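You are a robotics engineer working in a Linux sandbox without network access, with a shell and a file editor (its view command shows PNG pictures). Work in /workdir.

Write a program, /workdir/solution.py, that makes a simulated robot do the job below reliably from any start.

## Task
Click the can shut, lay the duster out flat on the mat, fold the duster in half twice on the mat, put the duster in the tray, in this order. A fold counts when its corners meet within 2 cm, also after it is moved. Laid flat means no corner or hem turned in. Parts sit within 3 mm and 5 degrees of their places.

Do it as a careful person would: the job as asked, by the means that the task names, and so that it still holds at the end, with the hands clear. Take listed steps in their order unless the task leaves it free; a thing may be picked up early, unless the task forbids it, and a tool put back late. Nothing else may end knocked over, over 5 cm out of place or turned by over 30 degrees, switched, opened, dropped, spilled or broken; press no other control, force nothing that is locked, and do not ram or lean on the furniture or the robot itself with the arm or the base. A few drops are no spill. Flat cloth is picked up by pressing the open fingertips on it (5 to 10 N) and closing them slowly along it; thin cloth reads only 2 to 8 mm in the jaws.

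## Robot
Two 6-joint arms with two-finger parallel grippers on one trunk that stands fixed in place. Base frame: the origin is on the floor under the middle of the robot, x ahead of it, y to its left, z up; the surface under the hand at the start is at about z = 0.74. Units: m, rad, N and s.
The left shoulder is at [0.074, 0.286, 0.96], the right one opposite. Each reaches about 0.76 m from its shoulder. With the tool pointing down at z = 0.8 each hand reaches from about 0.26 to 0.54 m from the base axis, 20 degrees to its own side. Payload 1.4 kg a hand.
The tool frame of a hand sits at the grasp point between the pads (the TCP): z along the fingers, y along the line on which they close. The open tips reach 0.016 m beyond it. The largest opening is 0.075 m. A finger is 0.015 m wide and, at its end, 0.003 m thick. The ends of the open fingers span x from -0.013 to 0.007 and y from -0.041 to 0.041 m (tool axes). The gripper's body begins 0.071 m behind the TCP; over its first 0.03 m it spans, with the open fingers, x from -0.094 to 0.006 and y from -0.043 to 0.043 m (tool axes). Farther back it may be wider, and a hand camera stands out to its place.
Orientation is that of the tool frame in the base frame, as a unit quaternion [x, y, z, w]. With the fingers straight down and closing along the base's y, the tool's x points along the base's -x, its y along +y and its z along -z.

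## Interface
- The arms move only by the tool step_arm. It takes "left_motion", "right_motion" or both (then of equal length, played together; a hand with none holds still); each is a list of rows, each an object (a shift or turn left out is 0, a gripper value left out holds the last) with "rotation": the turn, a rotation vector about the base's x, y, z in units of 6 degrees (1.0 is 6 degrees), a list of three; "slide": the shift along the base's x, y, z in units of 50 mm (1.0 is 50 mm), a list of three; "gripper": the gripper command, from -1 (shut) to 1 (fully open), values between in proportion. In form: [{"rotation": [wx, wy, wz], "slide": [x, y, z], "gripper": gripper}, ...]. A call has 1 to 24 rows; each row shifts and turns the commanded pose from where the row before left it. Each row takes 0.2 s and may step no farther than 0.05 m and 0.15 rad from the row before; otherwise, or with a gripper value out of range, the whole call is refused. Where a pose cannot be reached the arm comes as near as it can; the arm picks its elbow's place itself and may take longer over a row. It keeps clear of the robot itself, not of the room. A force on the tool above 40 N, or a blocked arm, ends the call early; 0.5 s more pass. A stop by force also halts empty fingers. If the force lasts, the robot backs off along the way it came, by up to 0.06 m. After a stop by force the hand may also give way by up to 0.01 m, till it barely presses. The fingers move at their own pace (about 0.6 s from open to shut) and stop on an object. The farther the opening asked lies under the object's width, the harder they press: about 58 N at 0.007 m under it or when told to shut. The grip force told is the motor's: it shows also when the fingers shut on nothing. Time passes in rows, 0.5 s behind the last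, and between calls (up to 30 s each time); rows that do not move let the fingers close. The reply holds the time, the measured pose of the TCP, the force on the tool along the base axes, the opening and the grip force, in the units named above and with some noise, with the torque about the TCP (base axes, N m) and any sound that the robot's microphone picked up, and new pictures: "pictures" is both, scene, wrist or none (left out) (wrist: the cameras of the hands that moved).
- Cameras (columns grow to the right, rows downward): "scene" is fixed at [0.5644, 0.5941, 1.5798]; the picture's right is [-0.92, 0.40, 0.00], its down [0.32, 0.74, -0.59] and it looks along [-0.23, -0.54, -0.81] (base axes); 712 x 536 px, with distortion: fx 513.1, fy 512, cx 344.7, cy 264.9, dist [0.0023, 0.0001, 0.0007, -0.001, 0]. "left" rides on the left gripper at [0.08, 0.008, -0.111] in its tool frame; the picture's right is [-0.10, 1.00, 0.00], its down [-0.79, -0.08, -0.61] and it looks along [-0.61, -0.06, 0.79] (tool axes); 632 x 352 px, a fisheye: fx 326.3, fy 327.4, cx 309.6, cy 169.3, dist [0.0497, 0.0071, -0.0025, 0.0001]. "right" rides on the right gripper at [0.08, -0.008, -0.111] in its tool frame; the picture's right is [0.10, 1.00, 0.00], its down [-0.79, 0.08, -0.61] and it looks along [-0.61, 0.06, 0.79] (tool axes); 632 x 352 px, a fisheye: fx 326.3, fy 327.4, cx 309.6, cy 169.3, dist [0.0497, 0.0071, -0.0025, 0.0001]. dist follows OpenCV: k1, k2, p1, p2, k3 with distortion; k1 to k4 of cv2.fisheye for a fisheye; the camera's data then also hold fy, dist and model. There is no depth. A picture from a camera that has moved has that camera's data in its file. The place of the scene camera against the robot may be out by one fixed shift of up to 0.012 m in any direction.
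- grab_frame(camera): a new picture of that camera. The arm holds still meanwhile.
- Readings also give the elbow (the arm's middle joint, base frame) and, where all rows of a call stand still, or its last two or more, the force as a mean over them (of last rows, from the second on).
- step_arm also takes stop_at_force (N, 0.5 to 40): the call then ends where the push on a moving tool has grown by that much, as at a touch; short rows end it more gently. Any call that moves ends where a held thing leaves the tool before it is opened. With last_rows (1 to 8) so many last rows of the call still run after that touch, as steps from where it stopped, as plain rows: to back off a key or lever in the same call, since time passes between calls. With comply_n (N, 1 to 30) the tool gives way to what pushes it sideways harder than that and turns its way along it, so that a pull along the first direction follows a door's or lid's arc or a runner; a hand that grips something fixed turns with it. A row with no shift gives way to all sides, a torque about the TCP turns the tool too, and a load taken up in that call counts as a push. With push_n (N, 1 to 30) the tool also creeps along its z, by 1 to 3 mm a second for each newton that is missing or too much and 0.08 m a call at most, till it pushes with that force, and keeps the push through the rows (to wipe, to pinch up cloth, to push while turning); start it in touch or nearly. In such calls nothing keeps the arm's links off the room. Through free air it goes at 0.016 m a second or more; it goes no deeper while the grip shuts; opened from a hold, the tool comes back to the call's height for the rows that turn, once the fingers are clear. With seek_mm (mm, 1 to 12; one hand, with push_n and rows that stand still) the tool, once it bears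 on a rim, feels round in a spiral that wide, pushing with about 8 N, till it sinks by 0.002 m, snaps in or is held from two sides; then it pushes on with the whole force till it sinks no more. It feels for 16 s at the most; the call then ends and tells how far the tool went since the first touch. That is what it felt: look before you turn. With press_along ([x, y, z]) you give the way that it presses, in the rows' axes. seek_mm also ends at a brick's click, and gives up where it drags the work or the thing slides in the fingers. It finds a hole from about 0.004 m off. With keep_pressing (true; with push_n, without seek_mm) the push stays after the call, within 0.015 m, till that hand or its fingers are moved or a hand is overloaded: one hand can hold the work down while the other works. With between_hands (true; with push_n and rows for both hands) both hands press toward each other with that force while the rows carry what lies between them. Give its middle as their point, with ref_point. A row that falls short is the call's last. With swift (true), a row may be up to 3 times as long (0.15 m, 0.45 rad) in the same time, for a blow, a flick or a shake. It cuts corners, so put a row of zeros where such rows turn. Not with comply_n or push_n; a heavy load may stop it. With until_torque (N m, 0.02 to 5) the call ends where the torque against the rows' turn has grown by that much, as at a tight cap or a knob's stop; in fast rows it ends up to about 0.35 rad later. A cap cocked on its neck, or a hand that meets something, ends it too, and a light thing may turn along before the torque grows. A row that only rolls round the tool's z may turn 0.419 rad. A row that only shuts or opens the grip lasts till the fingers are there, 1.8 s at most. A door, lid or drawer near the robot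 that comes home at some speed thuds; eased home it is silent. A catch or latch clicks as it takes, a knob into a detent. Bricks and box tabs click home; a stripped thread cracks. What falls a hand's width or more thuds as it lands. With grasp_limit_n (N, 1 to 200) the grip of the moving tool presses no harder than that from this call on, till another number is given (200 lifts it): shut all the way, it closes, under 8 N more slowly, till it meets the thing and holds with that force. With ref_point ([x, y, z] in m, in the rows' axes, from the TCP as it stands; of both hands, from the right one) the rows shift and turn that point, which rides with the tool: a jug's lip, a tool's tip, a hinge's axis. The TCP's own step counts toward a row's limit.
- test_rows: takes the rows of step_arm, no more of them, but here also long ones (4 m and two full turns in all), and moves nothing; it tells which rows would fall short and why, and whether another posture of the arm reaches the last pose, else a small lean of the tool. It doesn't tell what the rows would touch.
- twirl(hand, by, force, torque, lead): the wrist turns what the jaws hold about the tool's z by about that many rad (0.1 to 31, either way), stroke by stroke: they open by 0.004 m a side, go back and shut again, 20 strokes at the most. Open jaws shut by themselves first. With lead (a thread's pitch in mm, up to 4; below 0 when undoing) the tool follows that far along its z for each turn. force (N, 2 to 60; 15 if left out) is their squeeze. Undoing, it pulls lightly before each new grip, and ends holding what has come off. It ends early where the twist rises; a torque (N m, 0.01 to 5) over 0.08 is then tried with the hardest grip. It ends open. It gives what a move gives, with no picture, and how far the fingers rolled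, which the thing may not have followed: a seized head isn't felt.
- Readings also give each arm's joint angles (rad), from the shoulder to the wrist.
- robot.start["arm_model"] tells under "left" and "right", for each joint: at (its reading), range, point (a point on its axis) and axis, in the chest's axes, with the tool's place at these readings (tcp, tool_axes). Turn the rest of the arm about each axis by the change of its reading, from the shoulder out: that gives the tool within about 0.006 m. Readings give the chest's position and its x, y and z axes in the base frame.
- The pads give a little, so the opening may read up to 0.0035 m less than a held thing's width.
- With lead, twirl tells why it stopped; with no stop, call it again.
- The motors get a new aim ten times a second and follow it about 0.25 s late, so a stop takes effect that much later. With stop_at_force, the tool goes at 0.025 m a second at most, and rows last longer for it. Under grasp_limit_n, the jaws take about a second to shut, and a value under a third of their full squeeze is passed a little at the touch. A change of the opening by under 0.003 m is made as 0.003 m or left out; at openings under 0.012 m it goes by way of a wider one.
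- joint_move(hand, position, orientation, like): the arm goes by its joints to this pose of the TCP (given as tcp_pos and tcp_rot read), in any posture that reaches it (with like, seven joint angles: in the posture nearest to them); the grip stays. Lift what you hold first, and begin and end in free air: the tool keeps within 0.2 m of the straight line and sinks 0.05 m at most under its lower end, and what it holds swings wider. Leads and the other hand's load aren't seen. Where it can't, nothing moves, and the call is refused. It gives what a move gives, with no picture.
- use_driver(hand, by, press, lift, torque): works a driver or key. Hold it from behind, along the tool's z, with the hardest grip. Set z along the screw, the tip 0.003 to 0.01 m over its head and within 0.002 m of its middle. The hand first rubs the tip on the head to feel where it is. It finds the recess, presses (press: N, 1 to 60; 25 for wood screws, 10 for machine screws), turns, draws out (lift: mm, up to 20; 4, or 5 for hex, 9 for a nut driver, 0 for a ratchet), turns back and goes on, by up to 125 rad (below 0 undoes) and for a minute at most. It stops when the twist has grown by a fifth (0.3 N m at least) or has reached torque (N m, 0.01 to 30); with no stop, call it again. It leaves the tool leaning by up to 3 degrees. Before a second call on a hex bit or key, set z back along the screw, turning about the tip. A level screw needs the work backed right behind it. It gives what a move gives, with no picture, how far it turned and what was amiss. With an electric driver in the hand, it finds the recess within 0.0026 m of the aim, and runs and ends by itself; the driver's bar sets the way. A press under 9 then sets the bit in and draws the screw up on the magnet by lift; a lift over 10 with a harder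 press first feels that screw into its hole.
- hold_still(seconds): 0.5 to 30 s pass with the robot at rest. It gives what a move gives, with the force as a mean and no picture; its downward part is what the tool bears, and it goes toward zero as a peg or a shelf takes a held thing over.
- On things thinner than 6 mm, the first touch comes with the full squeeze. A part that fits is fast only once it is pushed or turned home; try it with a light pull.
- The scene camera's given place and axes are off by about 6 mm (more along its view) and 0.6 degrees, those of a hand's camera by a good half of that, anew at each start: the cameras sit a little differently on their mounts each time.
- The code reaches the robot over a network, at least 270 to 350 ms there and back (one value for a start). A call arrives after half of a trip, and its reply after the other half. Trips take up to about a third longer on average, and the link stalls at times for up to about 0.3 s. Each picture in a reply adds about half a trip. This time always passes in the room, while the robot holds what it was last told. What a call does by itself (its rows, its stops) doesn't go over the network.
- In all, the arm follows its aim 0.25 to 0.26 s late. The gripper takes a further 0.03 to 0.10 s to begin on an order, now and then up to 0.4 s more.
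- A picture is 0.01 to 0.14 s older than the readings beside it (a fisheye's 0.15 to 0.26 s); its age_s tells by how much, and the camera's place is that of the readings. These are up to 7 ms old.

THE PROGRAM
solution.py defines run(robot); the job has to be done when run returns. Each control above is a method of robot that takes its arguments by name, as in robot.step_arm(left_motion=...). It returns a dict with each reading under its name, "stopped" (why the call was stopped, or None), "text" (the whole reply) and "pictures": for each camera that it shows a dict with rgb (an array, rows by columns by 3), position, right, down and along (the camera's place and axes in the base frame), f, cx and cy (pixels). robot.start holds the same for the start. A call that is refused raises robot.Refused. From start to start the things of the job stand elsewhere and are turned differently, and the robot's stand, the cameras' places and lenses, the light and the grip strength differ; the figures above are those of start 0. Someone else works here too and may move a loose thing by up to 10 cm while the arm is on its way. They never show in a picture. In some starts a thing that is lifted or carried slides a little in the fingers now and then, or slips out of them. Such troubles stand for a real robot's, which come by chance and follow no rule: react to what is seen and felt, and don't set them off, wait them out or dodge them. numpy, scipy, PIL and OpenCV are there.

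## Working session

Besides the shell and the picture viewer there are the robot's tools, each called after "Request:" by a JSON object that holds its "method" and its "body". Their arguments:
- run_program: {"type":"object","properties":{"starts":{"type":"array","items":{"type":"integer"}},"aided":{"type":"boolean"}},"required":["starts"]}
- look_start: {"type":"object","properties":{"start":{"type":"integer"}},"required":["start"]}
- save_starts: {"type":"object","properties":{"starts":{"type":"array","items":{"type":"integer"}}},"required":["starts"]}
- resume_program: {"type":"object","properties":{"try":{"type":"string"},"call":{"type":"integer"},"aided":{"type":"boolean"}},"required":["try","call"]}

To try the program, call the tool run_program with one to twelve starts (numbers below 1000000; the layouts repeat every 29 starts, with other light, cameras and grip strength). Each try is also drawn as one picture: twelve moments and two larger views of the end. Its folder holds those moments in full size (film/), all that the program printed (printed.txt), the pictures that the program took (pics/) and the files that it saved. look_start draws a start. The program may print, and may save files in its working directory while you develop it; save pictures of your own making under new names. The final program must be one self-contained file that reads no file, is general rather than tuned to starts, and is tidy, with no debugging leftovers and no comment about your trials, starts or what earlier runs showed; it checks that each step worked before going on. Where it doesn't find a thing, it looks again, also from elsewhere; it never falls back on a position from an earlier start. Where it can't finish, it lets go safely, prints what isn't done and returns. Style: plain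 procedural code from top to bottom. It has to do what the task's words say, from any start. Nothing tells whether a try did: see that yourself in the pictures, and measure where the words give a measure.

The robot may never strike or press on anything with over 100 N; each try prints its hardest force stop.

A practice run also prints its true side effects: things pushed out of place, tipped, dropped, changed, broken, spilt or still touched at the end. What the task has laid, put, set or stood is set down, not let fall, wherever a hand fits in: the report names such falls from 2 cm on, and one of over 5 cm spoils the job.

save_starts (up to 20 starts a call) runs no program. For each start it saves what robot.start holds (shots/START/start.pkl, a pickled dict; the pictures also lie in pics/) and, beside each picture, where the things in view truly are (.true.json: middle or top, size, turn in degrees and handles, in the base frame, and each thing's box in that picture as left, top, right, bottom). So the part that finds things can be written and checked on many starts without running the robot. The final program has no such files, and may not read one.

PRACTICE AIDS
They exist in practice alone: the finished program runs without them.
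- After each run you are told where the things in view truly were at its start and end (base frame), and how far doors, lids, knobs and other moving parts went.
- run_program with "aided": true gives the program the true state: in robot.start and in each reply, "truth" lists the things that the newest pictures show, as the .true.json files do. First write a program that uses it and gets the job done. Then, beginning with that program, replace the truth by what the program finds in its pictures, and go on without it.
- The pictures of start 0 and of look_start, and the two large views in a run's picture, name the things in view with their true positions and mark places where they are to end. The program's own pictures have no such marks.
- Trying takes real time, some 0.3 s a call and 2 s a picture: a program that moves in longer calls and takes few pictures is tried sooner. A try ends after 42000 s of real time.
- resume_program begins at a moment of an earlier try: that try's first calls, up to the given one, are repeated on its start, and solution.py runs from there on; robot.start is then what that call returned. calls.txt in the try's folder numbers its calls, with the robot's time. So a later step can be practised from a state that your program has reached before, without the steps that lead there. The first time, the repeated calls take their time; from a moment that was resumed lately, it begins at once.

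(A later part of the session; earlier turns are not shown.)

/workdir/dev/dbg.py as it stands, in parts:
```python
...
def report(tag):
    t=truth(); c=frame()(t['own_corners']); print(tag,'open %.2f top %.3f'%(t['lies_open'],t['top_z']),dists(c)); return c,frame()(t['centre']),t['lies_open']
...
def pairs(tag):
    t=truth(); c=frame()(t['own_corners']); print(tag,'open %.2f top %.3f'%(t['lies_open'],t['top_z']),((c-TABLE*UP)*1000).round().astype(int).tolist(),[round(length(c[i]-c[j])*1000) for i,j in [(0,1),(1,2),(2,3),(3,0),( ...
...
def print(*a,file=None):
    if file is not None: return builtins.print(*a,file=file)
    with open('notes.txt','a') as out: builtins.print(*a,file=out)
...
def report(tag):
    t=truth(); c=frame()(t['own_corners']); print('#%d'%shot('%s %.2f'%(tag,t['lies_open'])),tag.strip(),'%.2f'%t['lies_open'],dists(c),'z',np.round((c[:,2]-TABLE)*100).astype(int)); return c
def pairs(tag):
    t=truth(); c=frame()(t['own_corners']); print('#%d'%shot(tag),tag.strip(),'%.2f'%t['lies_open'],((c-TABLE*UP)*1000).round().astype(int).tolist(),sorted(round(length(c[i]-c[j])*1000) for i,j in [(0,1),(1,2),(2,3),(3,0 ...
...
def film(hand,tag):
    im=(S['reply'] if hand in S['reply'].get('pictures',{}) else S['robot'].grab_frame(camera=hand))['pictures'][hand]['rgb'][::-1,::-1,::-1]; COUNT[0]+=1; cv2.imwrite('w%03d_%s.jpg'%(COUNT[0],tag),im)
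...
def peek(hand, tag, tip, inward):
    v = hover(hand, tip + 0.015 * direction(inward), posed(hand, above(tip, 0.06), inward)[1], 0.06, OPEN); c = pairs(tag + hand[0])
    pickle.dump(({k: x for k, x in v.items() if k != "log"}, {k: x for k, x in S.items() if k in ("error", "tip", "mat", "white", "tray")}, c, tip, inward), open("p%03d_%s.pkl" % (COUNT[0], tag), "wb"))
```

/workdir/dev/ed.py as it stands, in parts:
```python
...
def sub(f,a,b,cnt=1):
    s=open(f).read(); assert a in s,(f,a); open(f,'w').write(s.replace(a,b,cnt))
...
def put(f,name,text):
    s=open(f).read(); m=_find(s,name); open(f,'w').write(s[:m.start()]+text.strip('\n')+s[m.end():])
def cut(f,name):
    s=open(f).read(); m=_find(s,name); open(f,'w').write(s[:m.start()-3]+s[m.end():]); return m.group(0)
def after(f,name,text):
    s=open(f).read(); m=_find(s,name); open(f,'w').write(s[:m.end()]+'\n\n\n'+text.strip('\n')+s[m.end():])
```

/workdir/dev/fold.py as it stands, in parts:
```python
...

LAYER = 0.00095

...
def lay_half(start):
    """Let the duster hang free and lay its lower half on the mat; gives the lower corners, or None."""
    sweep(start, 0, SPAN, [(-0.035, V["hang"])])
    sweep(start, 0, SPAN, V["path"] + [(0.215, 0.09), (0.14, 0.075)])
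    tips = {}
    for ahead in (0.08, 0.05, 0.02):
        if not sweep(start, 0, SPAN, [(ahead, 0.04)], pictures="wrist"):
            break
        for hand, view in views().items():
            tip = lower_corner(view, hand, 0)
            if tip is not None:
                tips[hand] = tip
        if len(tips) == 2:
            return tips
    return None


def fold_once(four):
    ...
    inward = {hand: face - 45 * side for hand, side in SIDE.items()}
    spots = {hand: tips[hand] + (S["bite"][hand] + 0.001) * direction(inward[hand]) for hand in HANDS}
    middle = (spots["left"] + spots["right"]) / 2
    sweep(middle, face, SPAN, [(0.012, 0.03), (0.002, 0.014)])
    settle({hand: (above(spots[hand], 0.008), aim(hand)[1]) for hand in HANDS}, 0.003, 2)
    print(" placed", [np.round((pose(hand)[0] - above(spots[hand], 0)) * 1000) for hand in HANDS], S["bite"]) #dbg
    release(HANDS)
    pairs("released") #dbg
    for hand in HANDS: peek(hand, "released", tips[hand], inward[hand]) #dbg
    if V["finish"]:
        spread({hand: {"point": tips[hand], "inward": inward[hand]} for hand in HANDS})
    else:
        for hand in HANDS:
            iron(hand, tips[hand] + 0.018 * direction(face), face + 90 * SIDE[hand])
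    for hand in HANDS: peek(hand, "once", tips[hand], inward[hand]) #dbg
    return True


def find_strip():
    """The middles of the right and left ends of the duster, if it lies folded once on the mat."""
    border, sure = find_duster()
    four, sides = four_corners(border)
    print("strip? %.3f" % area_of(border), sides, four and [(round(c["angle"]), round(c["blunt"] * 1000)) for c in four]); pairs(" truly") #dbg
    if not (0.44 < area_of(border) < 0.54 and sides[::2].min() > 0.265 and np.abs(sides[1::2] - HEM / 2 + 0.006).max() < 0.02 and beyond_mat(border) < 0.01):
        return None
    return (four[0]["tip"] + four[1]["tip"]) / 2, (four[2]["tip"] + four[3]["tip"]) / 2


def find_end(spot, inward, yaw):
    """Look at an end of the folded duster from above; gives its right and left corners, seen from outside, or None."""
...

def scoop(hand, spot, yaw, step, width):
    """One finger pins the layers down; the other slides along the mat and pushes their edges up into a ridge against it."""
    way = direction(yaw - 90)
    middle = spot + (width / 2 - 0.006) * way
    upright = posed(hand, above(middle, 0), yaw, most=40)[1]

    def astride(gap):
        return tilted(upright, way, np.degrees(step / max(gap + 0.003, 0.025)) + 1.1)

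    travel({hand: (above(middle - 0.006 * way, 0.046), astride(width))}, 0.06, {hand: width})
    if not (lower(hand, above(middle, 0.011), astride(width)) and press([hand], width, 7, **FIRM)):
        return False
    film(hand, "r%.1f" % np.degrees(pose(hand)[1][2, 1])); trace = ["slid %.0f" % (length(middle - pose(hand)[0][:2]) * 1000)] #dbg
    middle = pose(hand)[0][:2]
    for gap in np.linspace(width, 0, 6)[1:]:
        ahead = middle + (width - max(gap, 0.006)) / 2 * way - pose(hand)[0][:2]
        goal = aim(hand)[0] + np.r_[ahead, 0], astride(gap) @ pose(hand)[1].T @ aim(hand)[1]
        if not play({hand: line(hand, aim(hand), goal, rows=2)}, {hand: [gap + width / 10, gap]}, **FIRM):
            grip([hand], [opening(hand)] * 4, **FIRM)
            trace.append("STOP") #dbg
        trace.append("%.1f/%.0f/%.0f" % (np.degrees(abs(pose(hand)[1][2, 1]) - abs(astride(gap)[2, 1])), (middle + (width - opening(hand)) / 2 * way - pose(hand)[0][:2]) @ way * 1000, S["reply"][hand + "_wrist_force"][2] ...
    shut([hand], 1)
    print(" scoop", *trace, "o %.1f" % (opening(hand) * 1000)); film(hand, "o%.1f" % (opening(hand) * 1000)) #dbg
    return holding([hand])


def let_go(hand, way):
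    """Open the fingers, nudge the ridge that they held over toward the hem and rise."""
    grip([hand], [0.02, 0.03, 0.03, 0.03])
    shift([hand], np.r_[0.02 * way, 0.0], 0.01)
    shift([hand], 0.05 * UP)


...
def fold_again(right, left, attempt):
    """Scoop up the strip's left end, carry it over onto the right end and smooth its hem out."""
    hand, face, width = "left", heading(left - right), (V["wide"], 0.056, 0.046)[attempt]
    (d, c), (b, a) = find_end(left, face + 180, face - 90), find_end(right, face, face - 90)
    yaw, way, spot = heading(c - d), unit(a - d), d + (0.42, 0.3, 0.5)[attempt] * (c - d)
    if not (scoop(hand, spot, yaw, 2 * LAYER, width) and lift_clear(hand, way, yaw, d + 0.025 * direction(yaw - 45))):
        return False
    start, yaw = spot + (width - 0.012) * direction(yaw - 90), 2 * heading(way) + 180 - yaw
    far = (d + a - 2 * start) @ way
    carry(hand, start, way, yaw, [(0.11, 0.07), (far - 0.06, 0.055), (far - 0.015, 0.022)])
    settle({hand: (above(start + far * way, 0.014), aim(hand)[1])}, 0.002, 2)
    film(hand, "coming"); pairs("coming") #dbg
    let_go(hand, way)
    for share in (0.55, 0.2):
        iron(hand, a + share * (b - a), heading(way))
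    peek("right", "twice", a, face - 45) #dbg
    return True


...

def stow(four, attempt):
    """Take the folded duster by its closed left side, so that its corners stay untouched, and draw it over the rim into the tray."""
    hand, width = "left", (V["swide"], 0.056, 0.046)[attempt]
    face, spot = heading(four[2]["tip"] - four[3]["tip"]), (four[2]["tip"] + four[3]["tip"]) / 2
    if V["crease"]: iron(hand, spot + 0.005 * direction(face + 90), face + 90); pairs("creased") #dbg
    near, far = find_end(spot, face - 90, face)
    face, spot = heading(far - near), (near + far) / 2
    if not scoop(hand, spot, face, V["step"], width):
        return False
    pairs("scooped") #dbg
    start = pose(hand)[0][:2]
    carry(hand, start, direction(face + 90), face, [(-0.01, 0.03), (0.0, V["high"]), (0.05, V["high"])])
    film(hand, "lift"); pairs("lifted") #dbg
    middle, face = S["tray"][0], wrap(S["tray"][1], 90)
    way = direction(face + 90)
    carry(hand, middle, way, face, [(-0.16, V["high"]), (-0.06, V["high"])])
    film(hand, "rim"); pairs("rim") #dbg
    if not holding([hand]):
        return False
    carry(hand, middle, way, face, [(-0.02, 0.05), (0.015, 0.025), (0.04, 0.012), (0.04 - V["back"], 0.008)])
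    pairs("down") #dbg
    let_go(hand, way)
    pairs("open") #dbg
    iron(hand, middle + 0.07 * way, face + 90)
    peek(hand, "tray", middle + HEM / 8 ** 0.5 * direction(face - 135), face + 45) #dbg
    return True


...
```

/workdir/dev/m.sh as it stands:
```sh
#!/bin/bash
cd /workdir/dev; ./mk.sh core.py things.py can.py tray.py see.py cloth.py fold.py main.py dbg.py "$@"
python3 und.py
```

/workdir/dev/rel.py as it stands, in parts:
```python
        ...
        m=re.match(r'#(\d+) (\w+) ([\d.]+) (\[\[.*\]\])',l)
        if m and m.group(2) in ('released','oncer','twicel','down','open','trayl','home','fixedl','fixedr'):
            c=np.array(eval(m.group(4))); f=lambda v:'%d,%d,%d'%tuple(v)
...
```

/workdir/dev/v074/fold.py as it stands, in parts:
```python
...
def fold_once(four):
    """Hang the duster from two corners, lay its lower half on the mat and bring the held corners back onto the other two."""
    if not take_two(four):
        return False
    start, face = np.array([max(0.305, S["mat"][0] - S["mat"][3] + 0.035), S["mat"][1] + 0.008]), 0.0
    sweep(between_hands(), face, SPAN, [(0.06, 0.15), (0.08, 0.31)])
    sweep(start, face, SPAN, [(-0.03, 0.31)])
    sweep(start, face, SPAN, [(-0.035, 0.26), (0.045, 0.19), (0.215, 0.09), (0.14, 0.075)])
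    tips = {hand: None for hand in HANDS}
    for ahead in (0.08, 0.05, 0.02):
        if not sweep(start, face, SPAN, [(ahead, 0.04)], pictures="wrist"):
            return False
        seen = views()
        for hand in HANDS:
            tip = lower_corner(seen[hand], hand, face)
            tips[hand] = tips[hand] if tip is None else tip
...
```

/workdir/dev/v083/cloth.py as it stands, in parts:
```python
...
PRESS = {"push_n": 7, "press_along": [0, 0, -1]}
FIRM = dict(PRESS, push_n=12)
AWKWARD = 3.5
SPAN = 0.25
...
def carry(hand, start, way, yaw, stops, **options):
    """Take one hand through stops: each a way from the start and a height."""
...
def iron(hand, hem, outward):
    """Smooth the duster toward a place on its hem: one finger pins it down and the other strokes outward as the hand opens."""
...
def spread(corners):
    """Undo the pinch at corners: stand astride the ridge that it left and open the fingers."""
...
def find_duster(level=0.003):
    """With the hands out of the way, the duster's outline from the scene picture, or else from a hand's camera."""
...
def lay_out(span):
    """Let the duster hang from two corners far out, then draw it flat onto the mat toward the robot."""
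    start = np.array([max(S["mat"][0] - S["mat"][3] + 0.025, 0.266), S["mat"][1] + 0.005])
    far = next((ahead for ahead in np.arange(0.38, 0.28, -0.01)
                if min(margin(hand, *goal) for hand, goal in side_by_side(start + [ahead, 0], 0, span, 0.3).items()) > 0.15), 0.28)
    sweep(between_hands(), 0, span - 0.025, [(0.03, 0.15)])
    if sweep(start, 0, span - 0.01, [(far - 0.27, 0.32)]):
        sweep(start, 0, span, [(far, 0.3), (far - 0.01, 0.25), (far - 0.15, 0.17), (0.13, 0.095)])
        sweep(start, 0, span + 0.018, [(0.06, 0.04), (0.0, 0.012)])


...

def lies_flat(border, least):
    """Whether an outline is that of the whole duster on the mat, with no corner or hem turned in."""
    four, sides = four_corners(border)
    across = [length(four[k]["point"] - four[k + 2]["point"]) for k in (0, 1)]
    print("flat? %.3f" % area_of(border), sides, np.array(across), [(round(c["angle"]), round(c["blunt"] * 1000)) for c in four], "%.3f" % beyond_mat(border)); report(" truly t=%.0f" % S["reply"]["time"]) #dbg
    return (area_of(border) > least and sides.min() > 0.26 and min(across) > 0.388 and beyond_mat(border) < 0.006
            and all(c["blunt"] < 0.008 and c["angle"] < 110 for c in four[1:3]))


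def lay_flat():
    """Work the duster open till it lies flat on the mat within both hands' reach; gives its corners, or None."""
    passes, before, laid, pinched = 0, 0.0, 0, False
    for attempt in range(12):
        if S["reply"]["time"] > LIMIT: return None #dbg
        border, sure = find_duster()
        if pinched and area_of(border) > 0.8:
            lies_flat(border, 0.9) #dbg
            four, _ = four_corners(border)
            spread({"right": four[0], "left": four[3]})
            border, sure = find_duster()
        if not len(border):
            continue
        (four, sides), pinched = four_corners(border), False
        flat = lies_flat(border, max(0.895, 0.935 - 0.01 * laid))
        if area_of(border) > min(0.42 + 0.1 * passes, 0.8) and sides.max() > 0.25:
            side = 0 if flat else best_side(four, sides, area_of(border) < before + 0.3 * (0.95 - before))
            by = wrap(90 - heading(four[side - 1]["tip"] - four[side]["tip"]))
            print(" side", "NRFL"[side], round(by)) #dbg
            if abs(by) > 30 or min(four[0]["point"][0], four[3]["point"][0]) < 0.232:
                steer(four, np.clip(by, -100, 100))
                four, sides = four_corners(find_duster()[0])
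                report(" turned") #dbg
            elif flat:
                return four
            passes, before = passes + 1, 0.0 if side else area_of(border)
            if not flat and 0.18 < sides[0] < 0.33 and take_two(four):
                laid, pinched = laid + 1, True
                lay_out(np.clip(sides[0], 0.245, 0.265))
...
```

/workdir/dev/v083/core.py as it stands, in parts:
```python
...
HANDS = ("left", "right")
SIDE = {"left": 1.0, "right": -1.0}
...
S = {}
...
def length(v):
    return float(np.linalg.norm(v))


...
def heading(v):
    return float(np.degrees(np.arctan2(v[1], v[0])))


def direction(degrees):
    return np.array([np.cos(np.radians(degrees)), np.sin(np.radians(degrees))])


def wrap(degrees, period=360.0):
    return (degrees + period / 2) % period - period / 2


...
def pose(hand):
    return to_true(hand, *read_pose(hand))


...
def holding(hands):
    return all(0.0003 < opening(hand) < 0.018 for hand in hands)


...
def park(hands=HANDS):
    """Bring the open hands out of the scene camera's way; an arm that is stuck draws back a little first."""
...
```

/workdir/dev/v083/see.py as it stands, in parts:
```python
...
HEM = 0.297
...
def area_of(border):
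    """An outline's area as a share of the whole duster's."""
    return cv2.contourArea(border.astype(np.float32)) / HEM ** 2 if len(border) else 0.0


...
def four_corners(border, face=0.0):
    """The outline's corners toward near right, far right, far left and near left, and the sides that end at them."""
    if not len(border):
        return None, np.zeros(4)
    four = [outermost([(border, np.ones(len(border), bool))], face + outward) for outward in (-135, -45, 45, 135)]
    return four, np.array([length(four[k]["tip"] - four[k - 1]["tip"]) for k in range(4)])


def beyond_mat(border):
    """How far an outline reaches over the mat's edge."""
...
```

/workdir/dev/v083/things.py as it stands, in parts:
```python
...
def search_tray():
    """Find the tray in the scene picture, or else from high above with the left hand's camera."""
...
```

View /workdir/tmp/a.png

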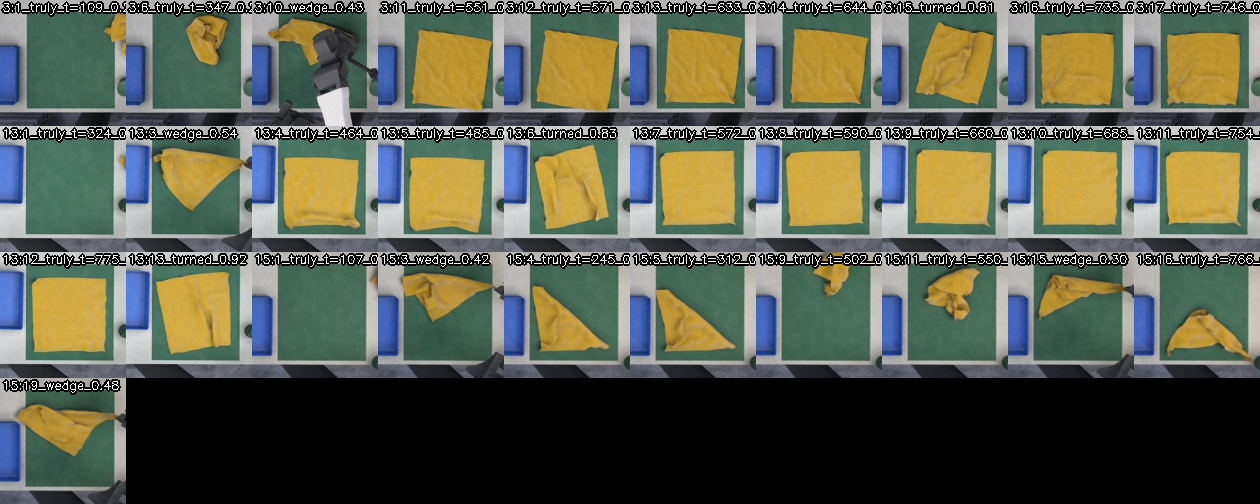

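```bash
cd /workdir/dev && mkdir -p v090 && cp core.py things.py can.py tray.py see.py cloth.py fold.py main.py dbg.py v090/ && python3 - <<'P'
exec(open('ed.py').read())
cut('cloth.py','pat')
after('cloth.py','steer','''
def smooth(four):
    """Stroke out the corners that are curled or pleated; true if there were any."""
    face, strokes = heading(four[3]["tip"] + four[2]["tip"] - four[1]["tip"] - four[0]["tip"]) - 90, []
    for corner, hand, outward in zip(four, ("right", "right", "left", "left"), face + np.array([-135, -45, 45, 135])):
        if corner["angle"] > 110 or corner["blunt"] > 0.008:
            strokes.append((hand, corner["point"] + 0.004 * direction(outward), outward))
        elif corner["angle"] < 80:
            strokes += [(hand, corner["point"] + 0.025 * direction(outward + 3 * turn), outward + turn) for turn in (-45, 45)]
    for stroke in strokes:
        print(" smooth", stroke[0], round(stroke[2])) #dbg
        iron(*stroke)
        park([stroke[0]])
    return bool(strokes)
''')
put('cloth.py','lies_flat','''
def lies_flat(border, least):
    """Whether an outline is that of the whole duster, with no corner or hem turned in."""
    four, sides = four_corners(border)
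    across = [length(four[k]["point"] - four[k + 2]["point"]) for k in (0, 1)]
    print("flat? %.3f" % area_of(border), sides, np.array(across), [(round(c["angle"]), round(c["blunt"] * 1000)) for c in four], "%.3f" % beyond_mat(border)); report(" truly t=%.0f" % S["reply"]["time"]) #dbg
    return (area_of(border) > least and sides.min() > 0.26 and min(across) > 0.388
            and all(c["blunt"] < 0.008 and c["angle"] < 110 for c in four[1:3]))
''')
sub('cloth.py','''            border, sure = find_duster()
        if not len(border):''','''            border, sure = find_duster()
            if area_of(border) > 0.86: lies_flat(border, 0.9) #dbg
            if area_of(border) > 0.86 and smooth(four_corners(border)[0]):
                border, sure = find_duster()
        if not len(border):''')
sub('cloth.py','''< 0.232:
''','''< 0.232 or (flat and beyond_mat(border) > 0.006):
''')
sub('cloth.py','S["mat"][3] + 0.025, 0.266','S["mat"][3] + 0.032, 0.266')
sub('cloth.py','''            lies_flat(border, 0.9) #dbg
            four, _ =''','''            four, _ =''')
sub('fold.py','V["hang"]','HANG',9)
sub('fold.py','LAYER = 0.00095','HANG = 0.345')
sub('fold.py','V["path"] + [(0.215','[(-0.035, 0.26), (0.045, 0.19), (0.215')
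sub('fold.py','''    for hand in HANDS: peek(hand, "released", tips[hand], inward[hand]) #dbg
    if V["finish"]:
        spread({hand: {"point": tips[hand], "inward": inward[hand]} for hand in HANDS})
    else:
        for hand in HANDS:
            iron(hand, tips[hand] + 0.018 * direction(face), face + 90 * SIDE[hand])
''','''    spread({hand: {"point": tips[hand], "inward": inward[hand]} for hand in HANDS})
''')
sub('fold.py','(V["wide"], 0.056','(0.046, 0.056')
sub('fold.py','2 * LAYER','0.0019')
sub('fold.py','''    middle = pose(hand)[0][:2]
    for gap''','''    middle = pose(hand)[0][:2]
    S["pinched"] = middle + (width / 2 - 0.006) * way
    for gap''')
sub('fold.py','''start, yaw = spot + (width - 0.012) * direction(yaw - 90), 2''','''start, yaw = S["pinched"], 2''')
put('fold.py','stow','''
def stow(four, attempt):
    """Take the folded duster by its closed left side, so that its corners stay untouched, and draw it over the rim into the tray."""
    hand, width = "left", (0.05, 0.056, 0.046)[attempt]
    face, spot = heading(four[2]["tip"] - four[3]["tip"]), (four[2]["tip"] + four[3]["tip"]) / 2
    S["tray"] = search_tray() or S["tray"]
    near, far = find_end(spot, face - 90, face)
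    face, spot = heading(far - near), (near + far) / 2
    if not scoop(hand, spot, face, 0.0024, width, dict(PRESS, push_n=9.5)):
        return False
    pairs("scooped") #dbg
    start = pose(hand)[0][:2]
    carry(hand, start, direction(face + 90), face, [(-0.01, 0.03), (0.0, 0.06), (0.05, 0.06)])
    film(hand, "lift"); pairs("raised") #dbg
    middle, face = S["tray"][0], wrap(S["tray"][1], 90)
    way = direction(face + 90)
    carry(hand, middle, way, face, [(-0.16, 0.06), (-0.06, 0.06)])
    pairs("rim") #dbg
    if not holding([hand]):
        return False
    carry(hand, middle, way, face, [(-0.02, 0.05), (0.015, 0.025), (0.04, 0.012), (0.028, 0.008)])
    pairs("down") #dbg
    let_go(hand, way)
    peek(hand, "tray", middle + HEM / 8 ** 0.5 * direction(face - 135), face + 45) #dbg
    return True
''')
s=open('fold.py').read()
s=s.replace('def scoop(hand, spot, yaw, step, width):','def scoop(hand, spot, yaw, step, width, push):').replace('**FIRM','**push').replace('0.0019, width)','0.0019, width, dict(PRESS, push_n=12))')
open('fold.py','w').write(s)
sub('cloth.py','FIRM = dict(PRESS, push_n=12)\n','')
P
cat > e47.py <<'P'
V={}; LIMIT=900; ROUNDS=1
def setup(): pass
P
sed -i "s/'down','open','trayl'/'scooped','raised','rim','down','open','trayl'/" rel.py
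./m.sh e47.py; grep -n "V\[" core.py things.py can.py tray.py see.py cloth.py fold.py main.py
```

```text
dups ['play', 'report', 'pairs']
```

Request:
{"method": "run_program", "body": {"starts": [0,1,5,9,11,14,16,17,18,20,22,23], "aided": true}}

```text
start 0: the program ran to its end; ended at 418 s after 170 calls; force stops 0; side effects: none; picture: runs/091_start0/film.png
truly, at the start (base frame, m): wax can middle [0.321, -0.156, 0.759], turned -100.0 degrees; wax can lid middle [0.328, -0.326, 0.746], turned 99.0 degrees; duster middle [0.478, -0.141, 0.76], its own corners [[0.409, -0.117, 0.741], [0.409, -0.22, 0.752], [0.515, -0.112, 0.741], [0.473, -0.033, 0.742]], 24% lying open; mat top [0.41, 0.055, 0.74], turned -90.0 degrees; tray top [0.426, 0.296, 0.744], turned -91.0 degrees; crayon middle [0.321, -0.411, 0.748], turned -20.0 degrees; tray middle [0.426, 0.296, 0.755], turned -91.0 degrees
truly, at the end (base frame, m): wax can middle [0.323, -0.168, 0.759], turned -100.0 degrees; wax can lid middle [0.323, -0.168, 0.777], turned 122.0 degrees; duster middle [0.409, 0.069, 0.745], its own corners [[0.346, -0.057, 0.745], [0.377, -0.083, 0.741], [0.301, 0.184, 0.744], [0.359, 0.221, 0.741]], 53% lying open; mat top [0.41, 0.055, 0.74], turned -90.0 degrees; tray top [0.423, 0.373, 0.744], turned -90.0 degrees; crayon middle [0.321, -0.411, 0.748], turned -20.0 degrees; tray middle [0.423, 0.373, 0.755], turned -90.0 degrees; blue shorts middle [0.425, -0.675, 0.766], its own corners (two of the hem, then the upper outer ends) [[0.453, -0.598, 0.741], [0.461, -0.775, 0.741], [0.42, -0.664, 0.761], [0.45, -0.655, 0.768]], the middle of its top edge [0.465, -0.604, 0.765], 21% lying open

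start 1: the program ran to its end; ended at 789 s after 356 calls; force stops 0; side effects: none; picture: runs/091_start1/film.png
truly, at the start (base frame, m): wax can middle [0.304, -0.135, 0.759], turned 50.0 degrees; wax can lid middle [0.271, -0.26, 0.746], turned -110.0 degrees; duster middle [0.491, -0.223, 0.758], its own corners [[0.411, -0.182, 0.741], [0.413, -0.289, 0.749], [0.54, -0.182, 0.742], [0.506, -0.112, 0.741]], 25% lying open; mat top [0.41, 0.055, 0.74], turned -90.0 degrees; tray top [0.461, 0.342, 0.744], turned -100.0 degrees; crayon middle [0.321, -0.411, 0.748], turned -20.0 degrees; tray middle [0.461, 0.342, 0.755], turned -100.0 degrees
truly, at the end (base frame, m): wax can middle [0.307, -0.165, 0.759], turned 49.0 degrees; wax can lid middle [0.307, -0.165, 0.777], turned -87.0 degrees; duster middle [0.454, 0.335, 0.749], its own corners [[0.37, 0.281, 0.752], [0.365, 0.282, 0.745], [0.373, 0.295, 0.76], [0.373, 0.287, 0.761]], 26% lying open; mat top [0.41, 0.055, 0.74], turned -90.0 degrees; tray top [0.461, 0.341, 0.744], turned -101.0 degrees; crayon middle [0.321, -0.411, 0.748], turned -20.0 degrees; tray middle [0.461, 0.341, 0.755], turned -101.0 degrees; blue shorts middle [0.425, -0.675, 0.766], its own corners (two of the hem, then the upper outer ends) [[0.453, -0.598, 0.741], [0.461, -0.775, 0.741], [0.42, -0.664, 0.761], [0.45, -0.655, 0.768]], the middle of its top edge [0.465, -0.604, 0.765], 21% lying open

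start 5: the program ran to its end; ended at 817 s after 336 calls; force stops 0; side effects: none; picture: runs/091_start5/film.png
truly, at the start (base frame, m): wax can middle [0.385, -0.018, 0.759], turned 49.0 degrees; wax can lid middle [0.328, -0.136, 0.746], turned 102.0 degrees; duster middle [0.566, -0.032, 0.761], its own corners [[0.52, 0.029, 0.741], [0.477, -0.042, 0.762], [0.624, -0.02, 0.742], [0.635, 0.037, 0.754]], 22% lying open; mat top [0.46, 0.205, 0.74], turned -90.0 degrees; tray top [0.529, 0.399, 0.744], turned -69.0 degrees; crayon middle [0.371, -0.261, 0.748], turned -20.0 degrees; tray middle [0.529, 0.399, 0.755], turned -69.0 degrees
truly, at the end (base frame, m): wax can middle [0.386, -0.021, 0.759], turned 50.0 degrees; wax can lid middle [0.386, -0.021, 0.777], turned 114.0 degrees; duster middle [0.384, 0.204, 0.744], its own corners [[0.329, 0.346, 0.751], [0.305, 0.082, 0.742], [0.305, 0.066, 0.741], [0.326, 0.35, 0.741]], 48% lying open; mat top [0.46, 0.205, 0.74], turned -90.0 degrees; tray top [0.501, 0.519, 0.744], turned -90.0 degrees; crayon middle [0.371, -0.261, 0.748], turned -20.0 degrees; blue shorts middle [0.475, -0.525, 0.766], its own corners (two of the hem, then the upper outer ends) [[0.503, -0.448, 0.741], [0.511, -0.625, 0.741], [0.47, -0.514, 0.761], [0.5, -0.505, 0.768]], the middle of its top edge [0.515, -0.454, 0.765], 21% lying open; tray middle [0.501, 0.519, 0.755], turned -90.0 degrees

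start 9: the program ran to its end; ended at 761 s after 338 calls; force stops 0; side effects: none; picture: runs/091_start9/film.png
truly, at the start (base frame, m): wax can middle [0.284, -0.077, 0.759], turned -150.0 degrees; wax can lid middle [0.306, -0.19, 0.746], turned 112.0 degrees; duster middle [0.526, -0.128, 0.76], its own corners [[0.459, -0.054, 0.741], [0.436, -0.139, 0.758], [0.61, -0.126, 0.741], [0.548, -0.051, 0.741]], 24% lying open; mat top [0.41, 0.155, 0.74], turned -90.0 degrees; tray top [0.449, 0.41, 0.744], turned -73.0 degrees; crayon middle [0.321, -0.311, 0.748], turned -20.0 degrees; tray middle [0.449, 0.41, 0.755], turned -73.0 degrees
truly, at the end (base frame, m): wax can middle [0.285, -0.078, 0.759], turned -150.0 degrees; wax can lid middle [0.285, -0.078, 0.777], turned 135.0 degrees; duster middle [0.441, 0.466, 0.751], its own corners [[0.372, 0.401, 0.745], [0.374, 0.401, 0.747], [0.391, 0.373, 0.748], [0.377, 0.408, 0.747]], 27% lying open; mat top [0.41, 0.155, 0.74], turned -90.0 degrees; tray top [0.445, 0.471, 0.744], turned -90.0 degrees; crayon middle [0.321, -0.311, 0.748], turned -20.0 degrees; tray middle [0.445, 0.471, 0.755], turned -90.0 degrees; blue shorts middle [0.425, -0.575, 0.766], its own corners (two of the hem, then the upper outer ends) [[0.453, -0.498, 0.741], [0.461, -0.675, 0.741], [0.42, -0.564, 0.761], [0.45, -0.555, 0.768]], the middle of its top edge [0.465, -0.504, 0.765], 21% lying open

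start 11: the program ran to its end; ended at 941 s after 394 calls; force stops 0; side effects: none; picture: runs/091_start11/film.png
truly, at the start (base frame, m): wax can middle [0.387, -0.15, 0.759], turned 86.0 degrees; wax can lid middle [0.495, -0.271, 0.746], turned -38.0 degrees; duster middle [0.513, -0.088, 0.757], its own corners [[0.421, -0.098, 0.741], [0.456, -0.155, 0.756], [0.541, -0.003, 0.741], [0.478, -0.008, 0.741]], 22% lying open; mat top [0.46, 0.105, 0.74], turned -90.0 degrees; tray top [0.502, 0.306, 0.744], turned -107.0 degrees; crayon middle [0.371, -0.361, 0.748], turned -20.0 degrees; blue shorts middle [0.475, -0.625, 0.766], its own corners (two of the hem, then the upper outer ends) [[0.503, -0.548, 0.741], [0.511, -0.725, 0.741], [0.47, -0.614, 0.761], [0.5, -0.605, 0.768]], the middle of its top edge [0.515, -0.554, 0.765], 21% lying open; tray middle [0.502, 0.306, 0.755], turned -107.0 degrees
truly, at the end (base frame, m): wax can middle [0.389, -0.149, 0.759], turned 86.0 degrees; wax can lid middle [0.389, -0.149, 0.777], turned -16.0 degrees; duster middle [0.433, 0.112, 0.743], its own corners [[0.572, 0.266, 0.741], [0.288, 0.246, 0.741], [0.29, -0.037, 0.754], [0.562, -0.014, 0.768]], 93% lying open; mat top [0.46, 0.105, 0.74], turned -90.0 degrees; tray top [0.505, 0.423, 0.744], turned -91.0 degrees; crayon middle [0.371, -0.361, 0.748], turned -20.0 degrees; tray middle [0.505, 0.423, 0.755], turned -91.0 degrees; blue shorts middle [0.475, -0.625, 0.766], its own corners (two of the hem, then the upper outer ends) [[0.503, -0.548, 0.741], [0.511, -0.725, 0.741], [0.47, -0.614, 0.761], [0.5, -0.605, 0.768]], the middle of its top edge [0.515, -0.554, 0.765], 21% lying open

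start 14: the program ran to its end; ended at 577 s after 265 calls; force stops 0; side effects: none; picture: runs/091_start14/film.png
truly, at the start (base frame, m): wax can middle [0.288, -0.114, 0.759], turned -30.0 degrees; wax can lid middle [0.381, -0.11, 0.746], turned -24.0 degrees; duster middle [0.557, -0.148, 0.761], its own corners [[0.466, -0.124, 0.741], [0.483, -0.217, 0.752], [0.633, -0.094, 0.741], [0.585, -0.048, 0.758]], 22% lying open; mat top [0.46, 0.105, 0.74], turned -90.0 degrees; tray top [0.396, 0.301, 0.744], turned -91.0 degrees; crayon middle [0.371, -0.361, 0.748], turned -20.0 degrees; tray middle [0.396, 0.301, 0.755], turned -91.0 degrees
truly, at the end (base frame, m): wax can middle [0.288, -0.115, 0.759], turned -30.0 degrees; wax can lid middle [0.288, -0.115, 0.777], turned -43.0 degrees; duster middle [0.405, 0.301, 0.75], its own corners [[0.334, 0.234, 0.75], [0.335, 0.233, 0.748], [0.334, 0.231, 0.745], [0.335, 0.236, 0.755]], 24% lying open; mat top [0.46, 0.105, 0.74], turned -90.0 degrees; tray top [0.395, 0.301, 0.744], turned -90.0 degrees; crayon middle [0.371, -0.361, 0.748], turned -20.0 degrees; tray middle [0.395, 0.301, 0.755], turned -90.0 degrees; blue shorts middle [0.475, -0.625, 0.766], its own corners (two of the hem, then the upper outer ends) [[0.503, -0.548, 0.741], [0.511, -0.725, 0.741], [0.47, -0.614, 0.761], [0.5, -0.605, 0.768]], the middle of its top edge [0.515, -0.554, 0.765], 21% lying open

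start 16: the program ran to its end; ended at 534 s after 250 calls; force stops 0; side effects: none; picture: runs/091_start16/film.png
truly, at the start (base frame, m): wax can middle [0.38, -0.133, 0.759], turned 4.0 degrees; wax can lid middle [0.343, -0.285, 0.746], turned 61.0 degrees; duster middle [0.525, -0.232, 0.756], its own corners [[0.46, -0.195, 0.741], [0.428, -0.286, 0.751], [0.578, -0.216, 0.741], [0.534, -0.131, 0.741]], 29% lying open; mat top [0.46, 0.055, 0.74], turned -90.0 degrees; tray top [0.555, 0.282, 0.744], turned -115.0 degrees; crayon middle [0.371, -0.411, 0.748], turned -20.0 degrees; tray middle [0.555, 0.282, 0.755], turned -115.0 degrees
truly, at the end (base frame, m): wax can middle [0.382, -0.162, 0.759], turned 5.0 degrees; wax can lid middle [0.382, -0.162, 0.777], turned 72.0 degrees; duster middle [0.534, 0.276, 0.749], its own corners [[0.444, 0.24, 0.748], [0.442, 0.24, 0.747], [0.437, 0.239, 0.745], [0.449, 0.251, 0.761]], 26% lying open; mat top [0.46, 0.055, 0.74], turned -90.0 degrees; tray top [0.552, 0.281, 0.744], turned -115.0 degrees; crayon middle [0.371, -0.411, 0.748], turned -20.0 degrees; blue shorts middle [0.475, -0.675, 0.766], its own corners (two of the hem, then the upper outer ends) [[0.503, -0.598, 0.741], [0.511, -0.775, 0.741], [0.47, -0.664, 0.761], [0.5, -0.655, 0.768]], the middle of its top edge [0.515, -0.604, 0.765], 21% lying open; tray middle [0.552, 0.281, 0.755], turned -115.0 degrees

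start 17: the program ran to its end; ended at 508 s after 251 calls; force stops 0; side effects: none; picture: runs/091_start17/film.png
truly, at the start (base frame, m): wax can middle [0.312, -0.273, 0.759], turned 80.0 degrees; wax can lid middle [0.384, -0.114, 0.746], turned -31.0 degrees; duster middle [0.521, -0.217, 0.758], its own corners [[0.472, -0.187, 0.741], [0.432, -0.268, 0.751], [0.586, -0.185, 0.741], [0.559, -0.109, 0.742]], 24% lying open; mat top [0.46, 0.105, 0.74], turned -90.0 degrees; tray top [0.554, 0.325, 0.744], turned -73.0 degrees; crayon middle [0.371, -0.361, 0.748], turned -20.0 degrees; tray middle [0.554, 0.325, 0.755], turned -73.0 degrees
truly, at the end (base frame, m): wax can middle [0.311, -0.273, 0.759], turned 80.0 degrees; wax can lid middle [0.311, -0.273, 0.777], turned -57.0 degrees; duster middle [0.551, 0.31, 0.751], its own corners [[0.507, 0.227, 0.756], [0.495, 0.234, 0.751], [0.491, 0.226, 0.751], [0.535, 0.298, 0.753]], 25% lying open; mat top [0.46, 0.105, 0.74], turned -90.0 degrees; tray top [0.555, 0.314, 0.744], turned -73.0 degrees; crayon middle [0.371, -0.361, 0.748], turned -20.0 degrees; blue shorts middle [0.475, -0.625, 0.766], its own corners (two of the hem, then the upper outer ends) [[0.503, -0.548, 0.741], [0.511, -0.725, 0.741], [0.47, -0.614, 0.761], [0.5, -0.605, 0.768]], the middle of its top edge [0.515, -0.554, 0.765], 21% lying open; tray middle [0.555, 0.314, 0.755], turned -73.0 degrees

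start 18: the program ran to its end; ended at 669 s after 304 calls; force stops 0; side effects: none; picture: runs/091_start18/film.png
truly, at the start (base frame, m): wax can middle [0.321, -0.09, 0.759], turned -125.0 degrees; wax can lid middle [0.351, -0.262, 0.746], turned 149.0 degrees; duster middle [0.534, -0.19, 0.759], its own corners [[0.48, -0.156, 0.741], [0.449, -0.239, 0.766], [0.582, -0.161, 0.752], [0.584, -0.096, 0.757]], 22% lying open; mat top [0.46, 0.105, 0.74], turned -90.0 degrees; tray top [0.508, 0.289, 0.744], turned -100.0 degrees; crayon middle [0.371, -0.361, 0.748], turned -20.0 degrees; blue shorts middle [0.475, -0.625, 0.766], its own corners (two of the hem, then the upper outer ends) [[0.503, -0.548, 0.741], [0.511, -0.725, 0.741], [0.47, -0.614, 0.761], [0.5, -0.605, 0.768]], the middle of its top edge [0.515, -0.554, 0.765], 21% lying open; tray middle [0.508, 0.289, 0.755], turned -100.0 degrees
truly, at the end (base frame, m): wax can middle [0.323, -0.117, 0.759], turned -124.0 degrees; wax can lid middle [0.323, -0.117, 0.777], turned 176.0 degrees; duster middle [0.5, 0.268, 0.749], its own corners [[0.419, 0.211, 0.76], [0.419, 0.209, 0.746], [0.416, 0.212, 0.745], [0.435, 0.215, 0.755]], 25% lying open; mat top [0.46, 0.105, 0.74], turned -90.0 degrees; tray top [0.51, 0.284, 0.744], turned -100.0 degrees; crayon middle [0.371, -0.361, 0.748], turned -20.0 degrees; tray middle [0.51, 0.284, 0.755], turned -100.0 degrees; blue shorts middle [0.475, -0.625, 0.766], its own corners (two of the hem, then the upper outer ends) [[0.503, -0.548, 0.741], [0.511, -0.725, 0.741], [0.47, -0.614, 0.761], [0.5, -0.605, 0.768]], the middle of its top edge [0.515, -0.554, 0.765], 21% lying open

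start 20: the program ran to its end; ended at 708 s after 347 calls; force stops 0; side effects: none; picture: runs/091_start20/film.png
truly, at the start (base frame, m): wax can middle [0.355, -0.06, 0.759], turned 106.0 degrees; wax can lid middle [0.39, -0.178, 0.746], turned -72.0 degrees; duster middle [0.555, -0.017, 0.762], its own corners [[0.512, 0.039, 0.741], [0.462, -0.021, 0.759], [0.62, -0.007, 0.741], [0.636, 0.04, 0.749]], 24% lying open; mat top [0.46, 0.205, 0.74], turned -90.0 degrees; tray top [0.506, 0.413, 0.744], turned -95.0 degrees; crayon middle [0.371, -0.261, 0.748], turned -20.0 degrees; tray middle [0.506, 0.413, 0.755], turned -95.0 degrees
truly, at the end (base frame, m): wax can middle [0.356, -0.059, 0.759], turned 106.0 degrees; wax can lid middle [0.356, -0.059, 0.777], turned -55.0 degrees; duster middle [0.501, 0.392, 0.751], its own corners [[0.419, 0.341, 0.754], [0.422, 0.342, 0.76], [0.413, 0.356, 0.762], [0.418, 0.337, 0.745]], 26% lying open; mat top [0.46, 0.205, 0.74], turned -90.0 degrees; tray top [0.512, 0.405, 0.744], turned -97.0 degrees; crayon middle [0.371, -0.261, 0.748], turned -20.0 degrees; blue shorts middle [0.475, -0.525, 0.766], its own corners (two of the hem, then the upper outer ends) [[0.503, -0.448, 0.741], [0.511, -0.625, 0.741], [0.47, -0.514, 0.761], [0.5, -0.505, 0.768]], the middle of its top edge [0.515, -0.454, 0.765], 21% lying open; tray middle [0.512, 0.405, 0.755], turned -97.0 degrees

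start 22: the program ran to its end; ended at 1115 s after 555 calls; force stops 0; side effects: none; picture: runs/091_start22/film.png
truly, at the start (base frame, m): wax can middle [0.406, -0.088, 0.759], turned 66.0 degrees; wax can lid middle [0.335, -0.253, 0.746], turned -135.0 degrees; duster middle [0.525, -0.137, 0.759], its own corners [[0.47, -0.1, 0.741], [0.438, -0.184, 0.763], [0.589, -0.113, 0.741], [0.549, -0.025, 0.743]], 25% lying open; mat top [0.46, 0.105, 0.74], turned -90.0 degrees; tray top [0.492, 0.333, 0.744], turned -110.0 degrees; crayon middle [0.371, -0.361, 0.748], turned -20.0 degrees; tray middle [0.492, 0.333, 0.755], turned -110.0 degrees
truly, at the end (base frame, m): wax can middle [0.41, -0.111, 0.759], turned 66.0 degrees; wax can lid middle [0.41, -0.111, 0.777], turned -109.0 degrees; duster middle [0.381, 0.135, 0.749], its own corners [[0.292, 0.227, 0.763], [0.553, 0.216, 0.741], [0.292, 0.22, 0.744], [0.328, 0.003, 0.748]], 40% lying open; mat top [0.46, 0.105, 0.74], turned -90.0 degrees; tray top [0.499, 0.427, 0.744], turned -91.0 degrees; crayon middle [0.371, -0.361, 0.748], turned -20.0 degrees; tray middle [0.499, 0.427, 0.755], turned -91.0 degrees; blue shorts middle [0.475, -0.625, 0.766], its own corners (two of the hem, then the upper outer ends) [[0.503, -0.548, 0.741], [0.511, -0.725, 0.741], [0.47, -0.614, 0.761], [0.5, -0.605, 0.768]], the middle of its top edge [0.515, -0.554, 0.765], 21% lying open

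start 23: the program ran to its end; ended at 624 s after 275 calls; force stops 0; side effects: none; picture: runs/091_start23/film.png
truly, at the start (base frame, m): wax can middle [0.309, -0.183, 0.759], turned 25.0 degrees; wax can lid middle [0.305, -0.274, 0.746], turned 74.0 degrees; duster middle [0.497, -0.127, 0.759], its own corners [[0.429, -0.117, 0.741], [0.433, -0.198, 0.759], [0.544, -0.089, 0.741], [0.487, -0.021, 0.742]], 24% lying open; mat top [0.46, 0.105, 0.74], turned -90.0 degrees; tray top [0.512, 0.312, 0.744], turned -67.0 degrees; crayon middle [0.371, -0.361, 0.748], turned -20.0 degrees; tray middle [0.512, 0.312, 0.755], turned -67.0 degrees
truly, at the end (base frame, m): wax can middle [0.307, -0.184, 0.759], turned 25.0 degrees; wax can lid middle [0.307, -0.184, 0.777], turned 151.0 degrees; duster middle [0.513, 0.29, 0.75], its own corners [[0.486, 0.197, 0.759], [0.486, 0.2, 0.75], [0.482, 0.19, 0.745], [0.476, 0.209, 0.764]], 26% lying open; mat top [0.46, 0.105, 0.74], turned -90.0 degrees; tray top [0.509, 0.306, 0.744], turned -67.0 degrees; crayon middle [0.371, -0.361, 0.748], turned -20.0 degrees; tray middle [0.509, 0.306, 0.755], turned -67.0 degrees; blue shorts middle [0.475, -0.625, 0.766], its own corners (two of the hem, then the upper outer ends) [[0.503, -0.548, 0.741], [0.511, -0.725, 0.741], [0.47, -0.614, 0.761], [0.5, -0.605, 0.768]], the middle of its top edge [0.515, -0.554, 0.765], 21% lying open
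```

```bash
cd /workdir/dev && python3 rel.py 091 | sed -e 's/ scoop slid \([0-9]*\) [^|]* o / sc\1 o/g' ; python3 pk.py 8 "once|twice|tray" 2>/dev/null; python3 pk.py 8 091 "once|twice|tray"
```

```text
--- 0 == flat True t=297 | half x 0.339 aside -39 across 291 turn 17 | half x 0.340 aside -12 across 292 turn 16 | half x 0.340 aside -11 across 292 turn 16 | Not done: fold the duster in half twice, put the duster in the tray.
--- 1 == flat True t=529 | half x 0.321 aside -6 across 293 turn 3 | #11 rele R 4,7,10 L -4,15,1 | #13 once R 7,1,9 L 7,16,5 | strip? 0.483 [0.289 0.145 0.302 0.135]  | sc1 o3.9 | behind 0.00 seen 0.62 | square? 0.256 [0.148 0.149 0.15  0.153]  | sc2 o3.2 | #25 scooped 14 | #27 raised 15 | #28 rim 17 | #29 down 21 | #30 trayl 22 (6,0,7 7,7,15 7,15,15) | tray? 0.251 [0.148 0.145 0.144 0.149] [-0.004 -0.007] | #32 home 21 | The job is done.
--- 5 == flat True t=712 | half x 0.322 aside 1 across 292 turn -4 | #10 rele R 1,8,2 L -10,-16,11 | #12 once R 0,16,1 L 3,-4,10 | strip? 0.444 [0.285 0.131 0.317 0.12 ]  | square? 0.444 [0.285 0.131 0.317 0.122]  | Not done: fold the duster in half twice, put the duster in the tray.
--- 9 == flat True t=514 | half x 0.334 aside 2 across 294 turn -4 | #11 rele R 15,21,2 L 0,6,0 | #13 once R 9,12,3 L 5,0,1 | strip? 0.492 [0.295 0.144 0.305 0.147]  | sc1 o5.1 | behind 0.00 seen 1.00 | square? 0.266 [0.17  0.132 0.139 0.155]  | sc0 o3.5 | #25 scooped 35 | #27 raised 35 | #28 rim 37 | #29 down 38 | #30 trayl 38 (2,0,2 5,7,2 20,-28,3) | tray? 0.259 [0.177 0.114 0.151 0.155] [ 0.    -0.014] | Not done: fold the duster in half twice, put the duster in the tray.
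--- 11 == flat False t=932 | Not done: lay the duster out flat, fold the duster in half twice, put the duster in the tray.
--- 14 == flat True t=315 | half x 0.323 aside 17 across 295 turn -7 | #6 rele R 6,6,3 L -1,-4,8 | #8 once R 2,5,6 L -1,-6,7 | strip? 0.480 [0.283 0.144 0.297 0.14 ]  | sc4 o6.4 | behind 0.00 seen 0.14 | square? 0.248 [0.144 0.144 0.146 0.16 ]  | sc0 o4.8 | #20 scooped 10 | #22 raised 8 | #23 rim 10 | #24 down 10 | #25 trayl 11 (1,3,3 0,3,5 1,5,10) | tray? 0.230 [0.143 0.147 0.141 0.148] [ 0.012 -0.001] | #27 home 11 | The job is done.
--- 16 == flat True t=280 | half x 0.324 aside 14 across 293 turn -5 | #6 rele R 4,1,2 L 6,-13,16 | #8 once R 4,2,2 L -2,-10,12 | strip? 0.489 [0.292 0.143 0.307 0.142]  | sc1 o8.7 | behind 0.00 seen 0.75 | square? 0.264 [0.152 0.154 0.151 0.162]  | sc0 o3.7 | #20 scooped 17 | #22 raised 19 | #23 rim 18 | #24 down 23 | #25 trayl 23 (4,4,2 6,4,3 6,16,16) | tray? 0.248 [0.148 0.151 0.14  0.155] [-0.006 -0.012] | #27 home 23 | The job is done.
--- 17 == flat True t=259 | half x 0.315 aside -8 across 291 turn -1 | #6 rele R 7,8,0 L 1,-13,2 | #8 once R -7,-6,3 L -7,4,1 | strip? 0.483 [0.28  0.147 0.307 0.144]  | sc1 o7.3 | behind 0.00 seen 1.00 | square? 0.253 [0.152 0.144 0.146 0.159]  | sc2 o6.3 | #20 scooped 81 | #22 raised 80 | #23 rim 85 | #24 down 84 | #25 trayl 83 (6,6,0 63,55,2 16,-4,5) | tray? 0.247 [0.147 0.142 0.137 0.16 ] [-0.001 -0.002] | #27 home 83 | The job is done.
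--- 18 == flat True t=376 | half x 0.316 aside -6 across 293 turn -1 | #8 rele R -6,6,0 L 3,16,0 | #10 once R -5,6,1 L 19,18,0 | strip? 0.484 [0.283 0.145 0.304 0.148]  | strip? 0.485 [0.284 0.145 0.305 0.149]  | sc1 o3.4 | behind 0.00 seen 1.00 | square? 0.244 [0.149 0.148 0.144 0.155]  | sc1 o6.2 | #23 scooped 51 | #25 raised 48 | #26 rim 26 | #27 down 25 | #28 trayl 21 (3,-2,1 18,7,10 3,0,16) | tray? 0.245 [0.147 0.152 0.139 0.154] [-0.004 -0.016] | #30 home 21 | The job is done.
--- 20 == flat True t=409 | half x 0.312 aside -12 across 295 turn -0 | #10 rele R 0,15,22 L 7,-7,2 | #12 once R 4,10,12 L 2,-8,2 | strip? 0.487 [0.29  0.147 0.3   0.146]  | sc3 o8.8 | behind 1.00 seen 0.88 | strip? 0.471 [0.286 0.145 0.291 0.142]  | sc3 o8.4 | behind 0.00 seen 1.00 | square? 0.254 [0.152 0.149 0.15  0.15 ]  | sc2 o3.6 | #29 scooped 18 | #31 raised 13 | #32 rim 22 | #33 down 24 | #34 trayl 24 (1,4,8 4,6,15 -6,18,16) | tray? 0.239 [0.148 0.14  0.13  0.138] [-0.005 -0.014] | #36 home 26 | The job is done.
--- 22 == flat False t=1106 | Not done: lay the duster out flat, fold the duster in half twice, put the duster in the tray.
--- 23 == flat True t=350 | half x 0.325 aside 22 across 295 turn -7 | half x 0.324 aside 9 across 294 turn -7 | #8 rele R 7,5,9 L 2,-9,9 | #10 once R 7,5,5 L 3,-6,6 | strip? 0.483 [0.288 0.146 0.301 0.146]  | sc1 o4.4 | behind 0.00 seen 0.88 | square? 0.250 [0.148 0.151 0.132 0.156]  | sc1 o8.6 | #22 scooped 19 | #24 raised 19 | #25 rim 19 | #26 down 26 | #27 trayl 27 (8,8,5 8,5,14 4,20,19) | tray? 0.259 [0.152 0.148 0.138 0.163] [ 0.004 -0.016] | #29 home 27 | The job is done.
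```

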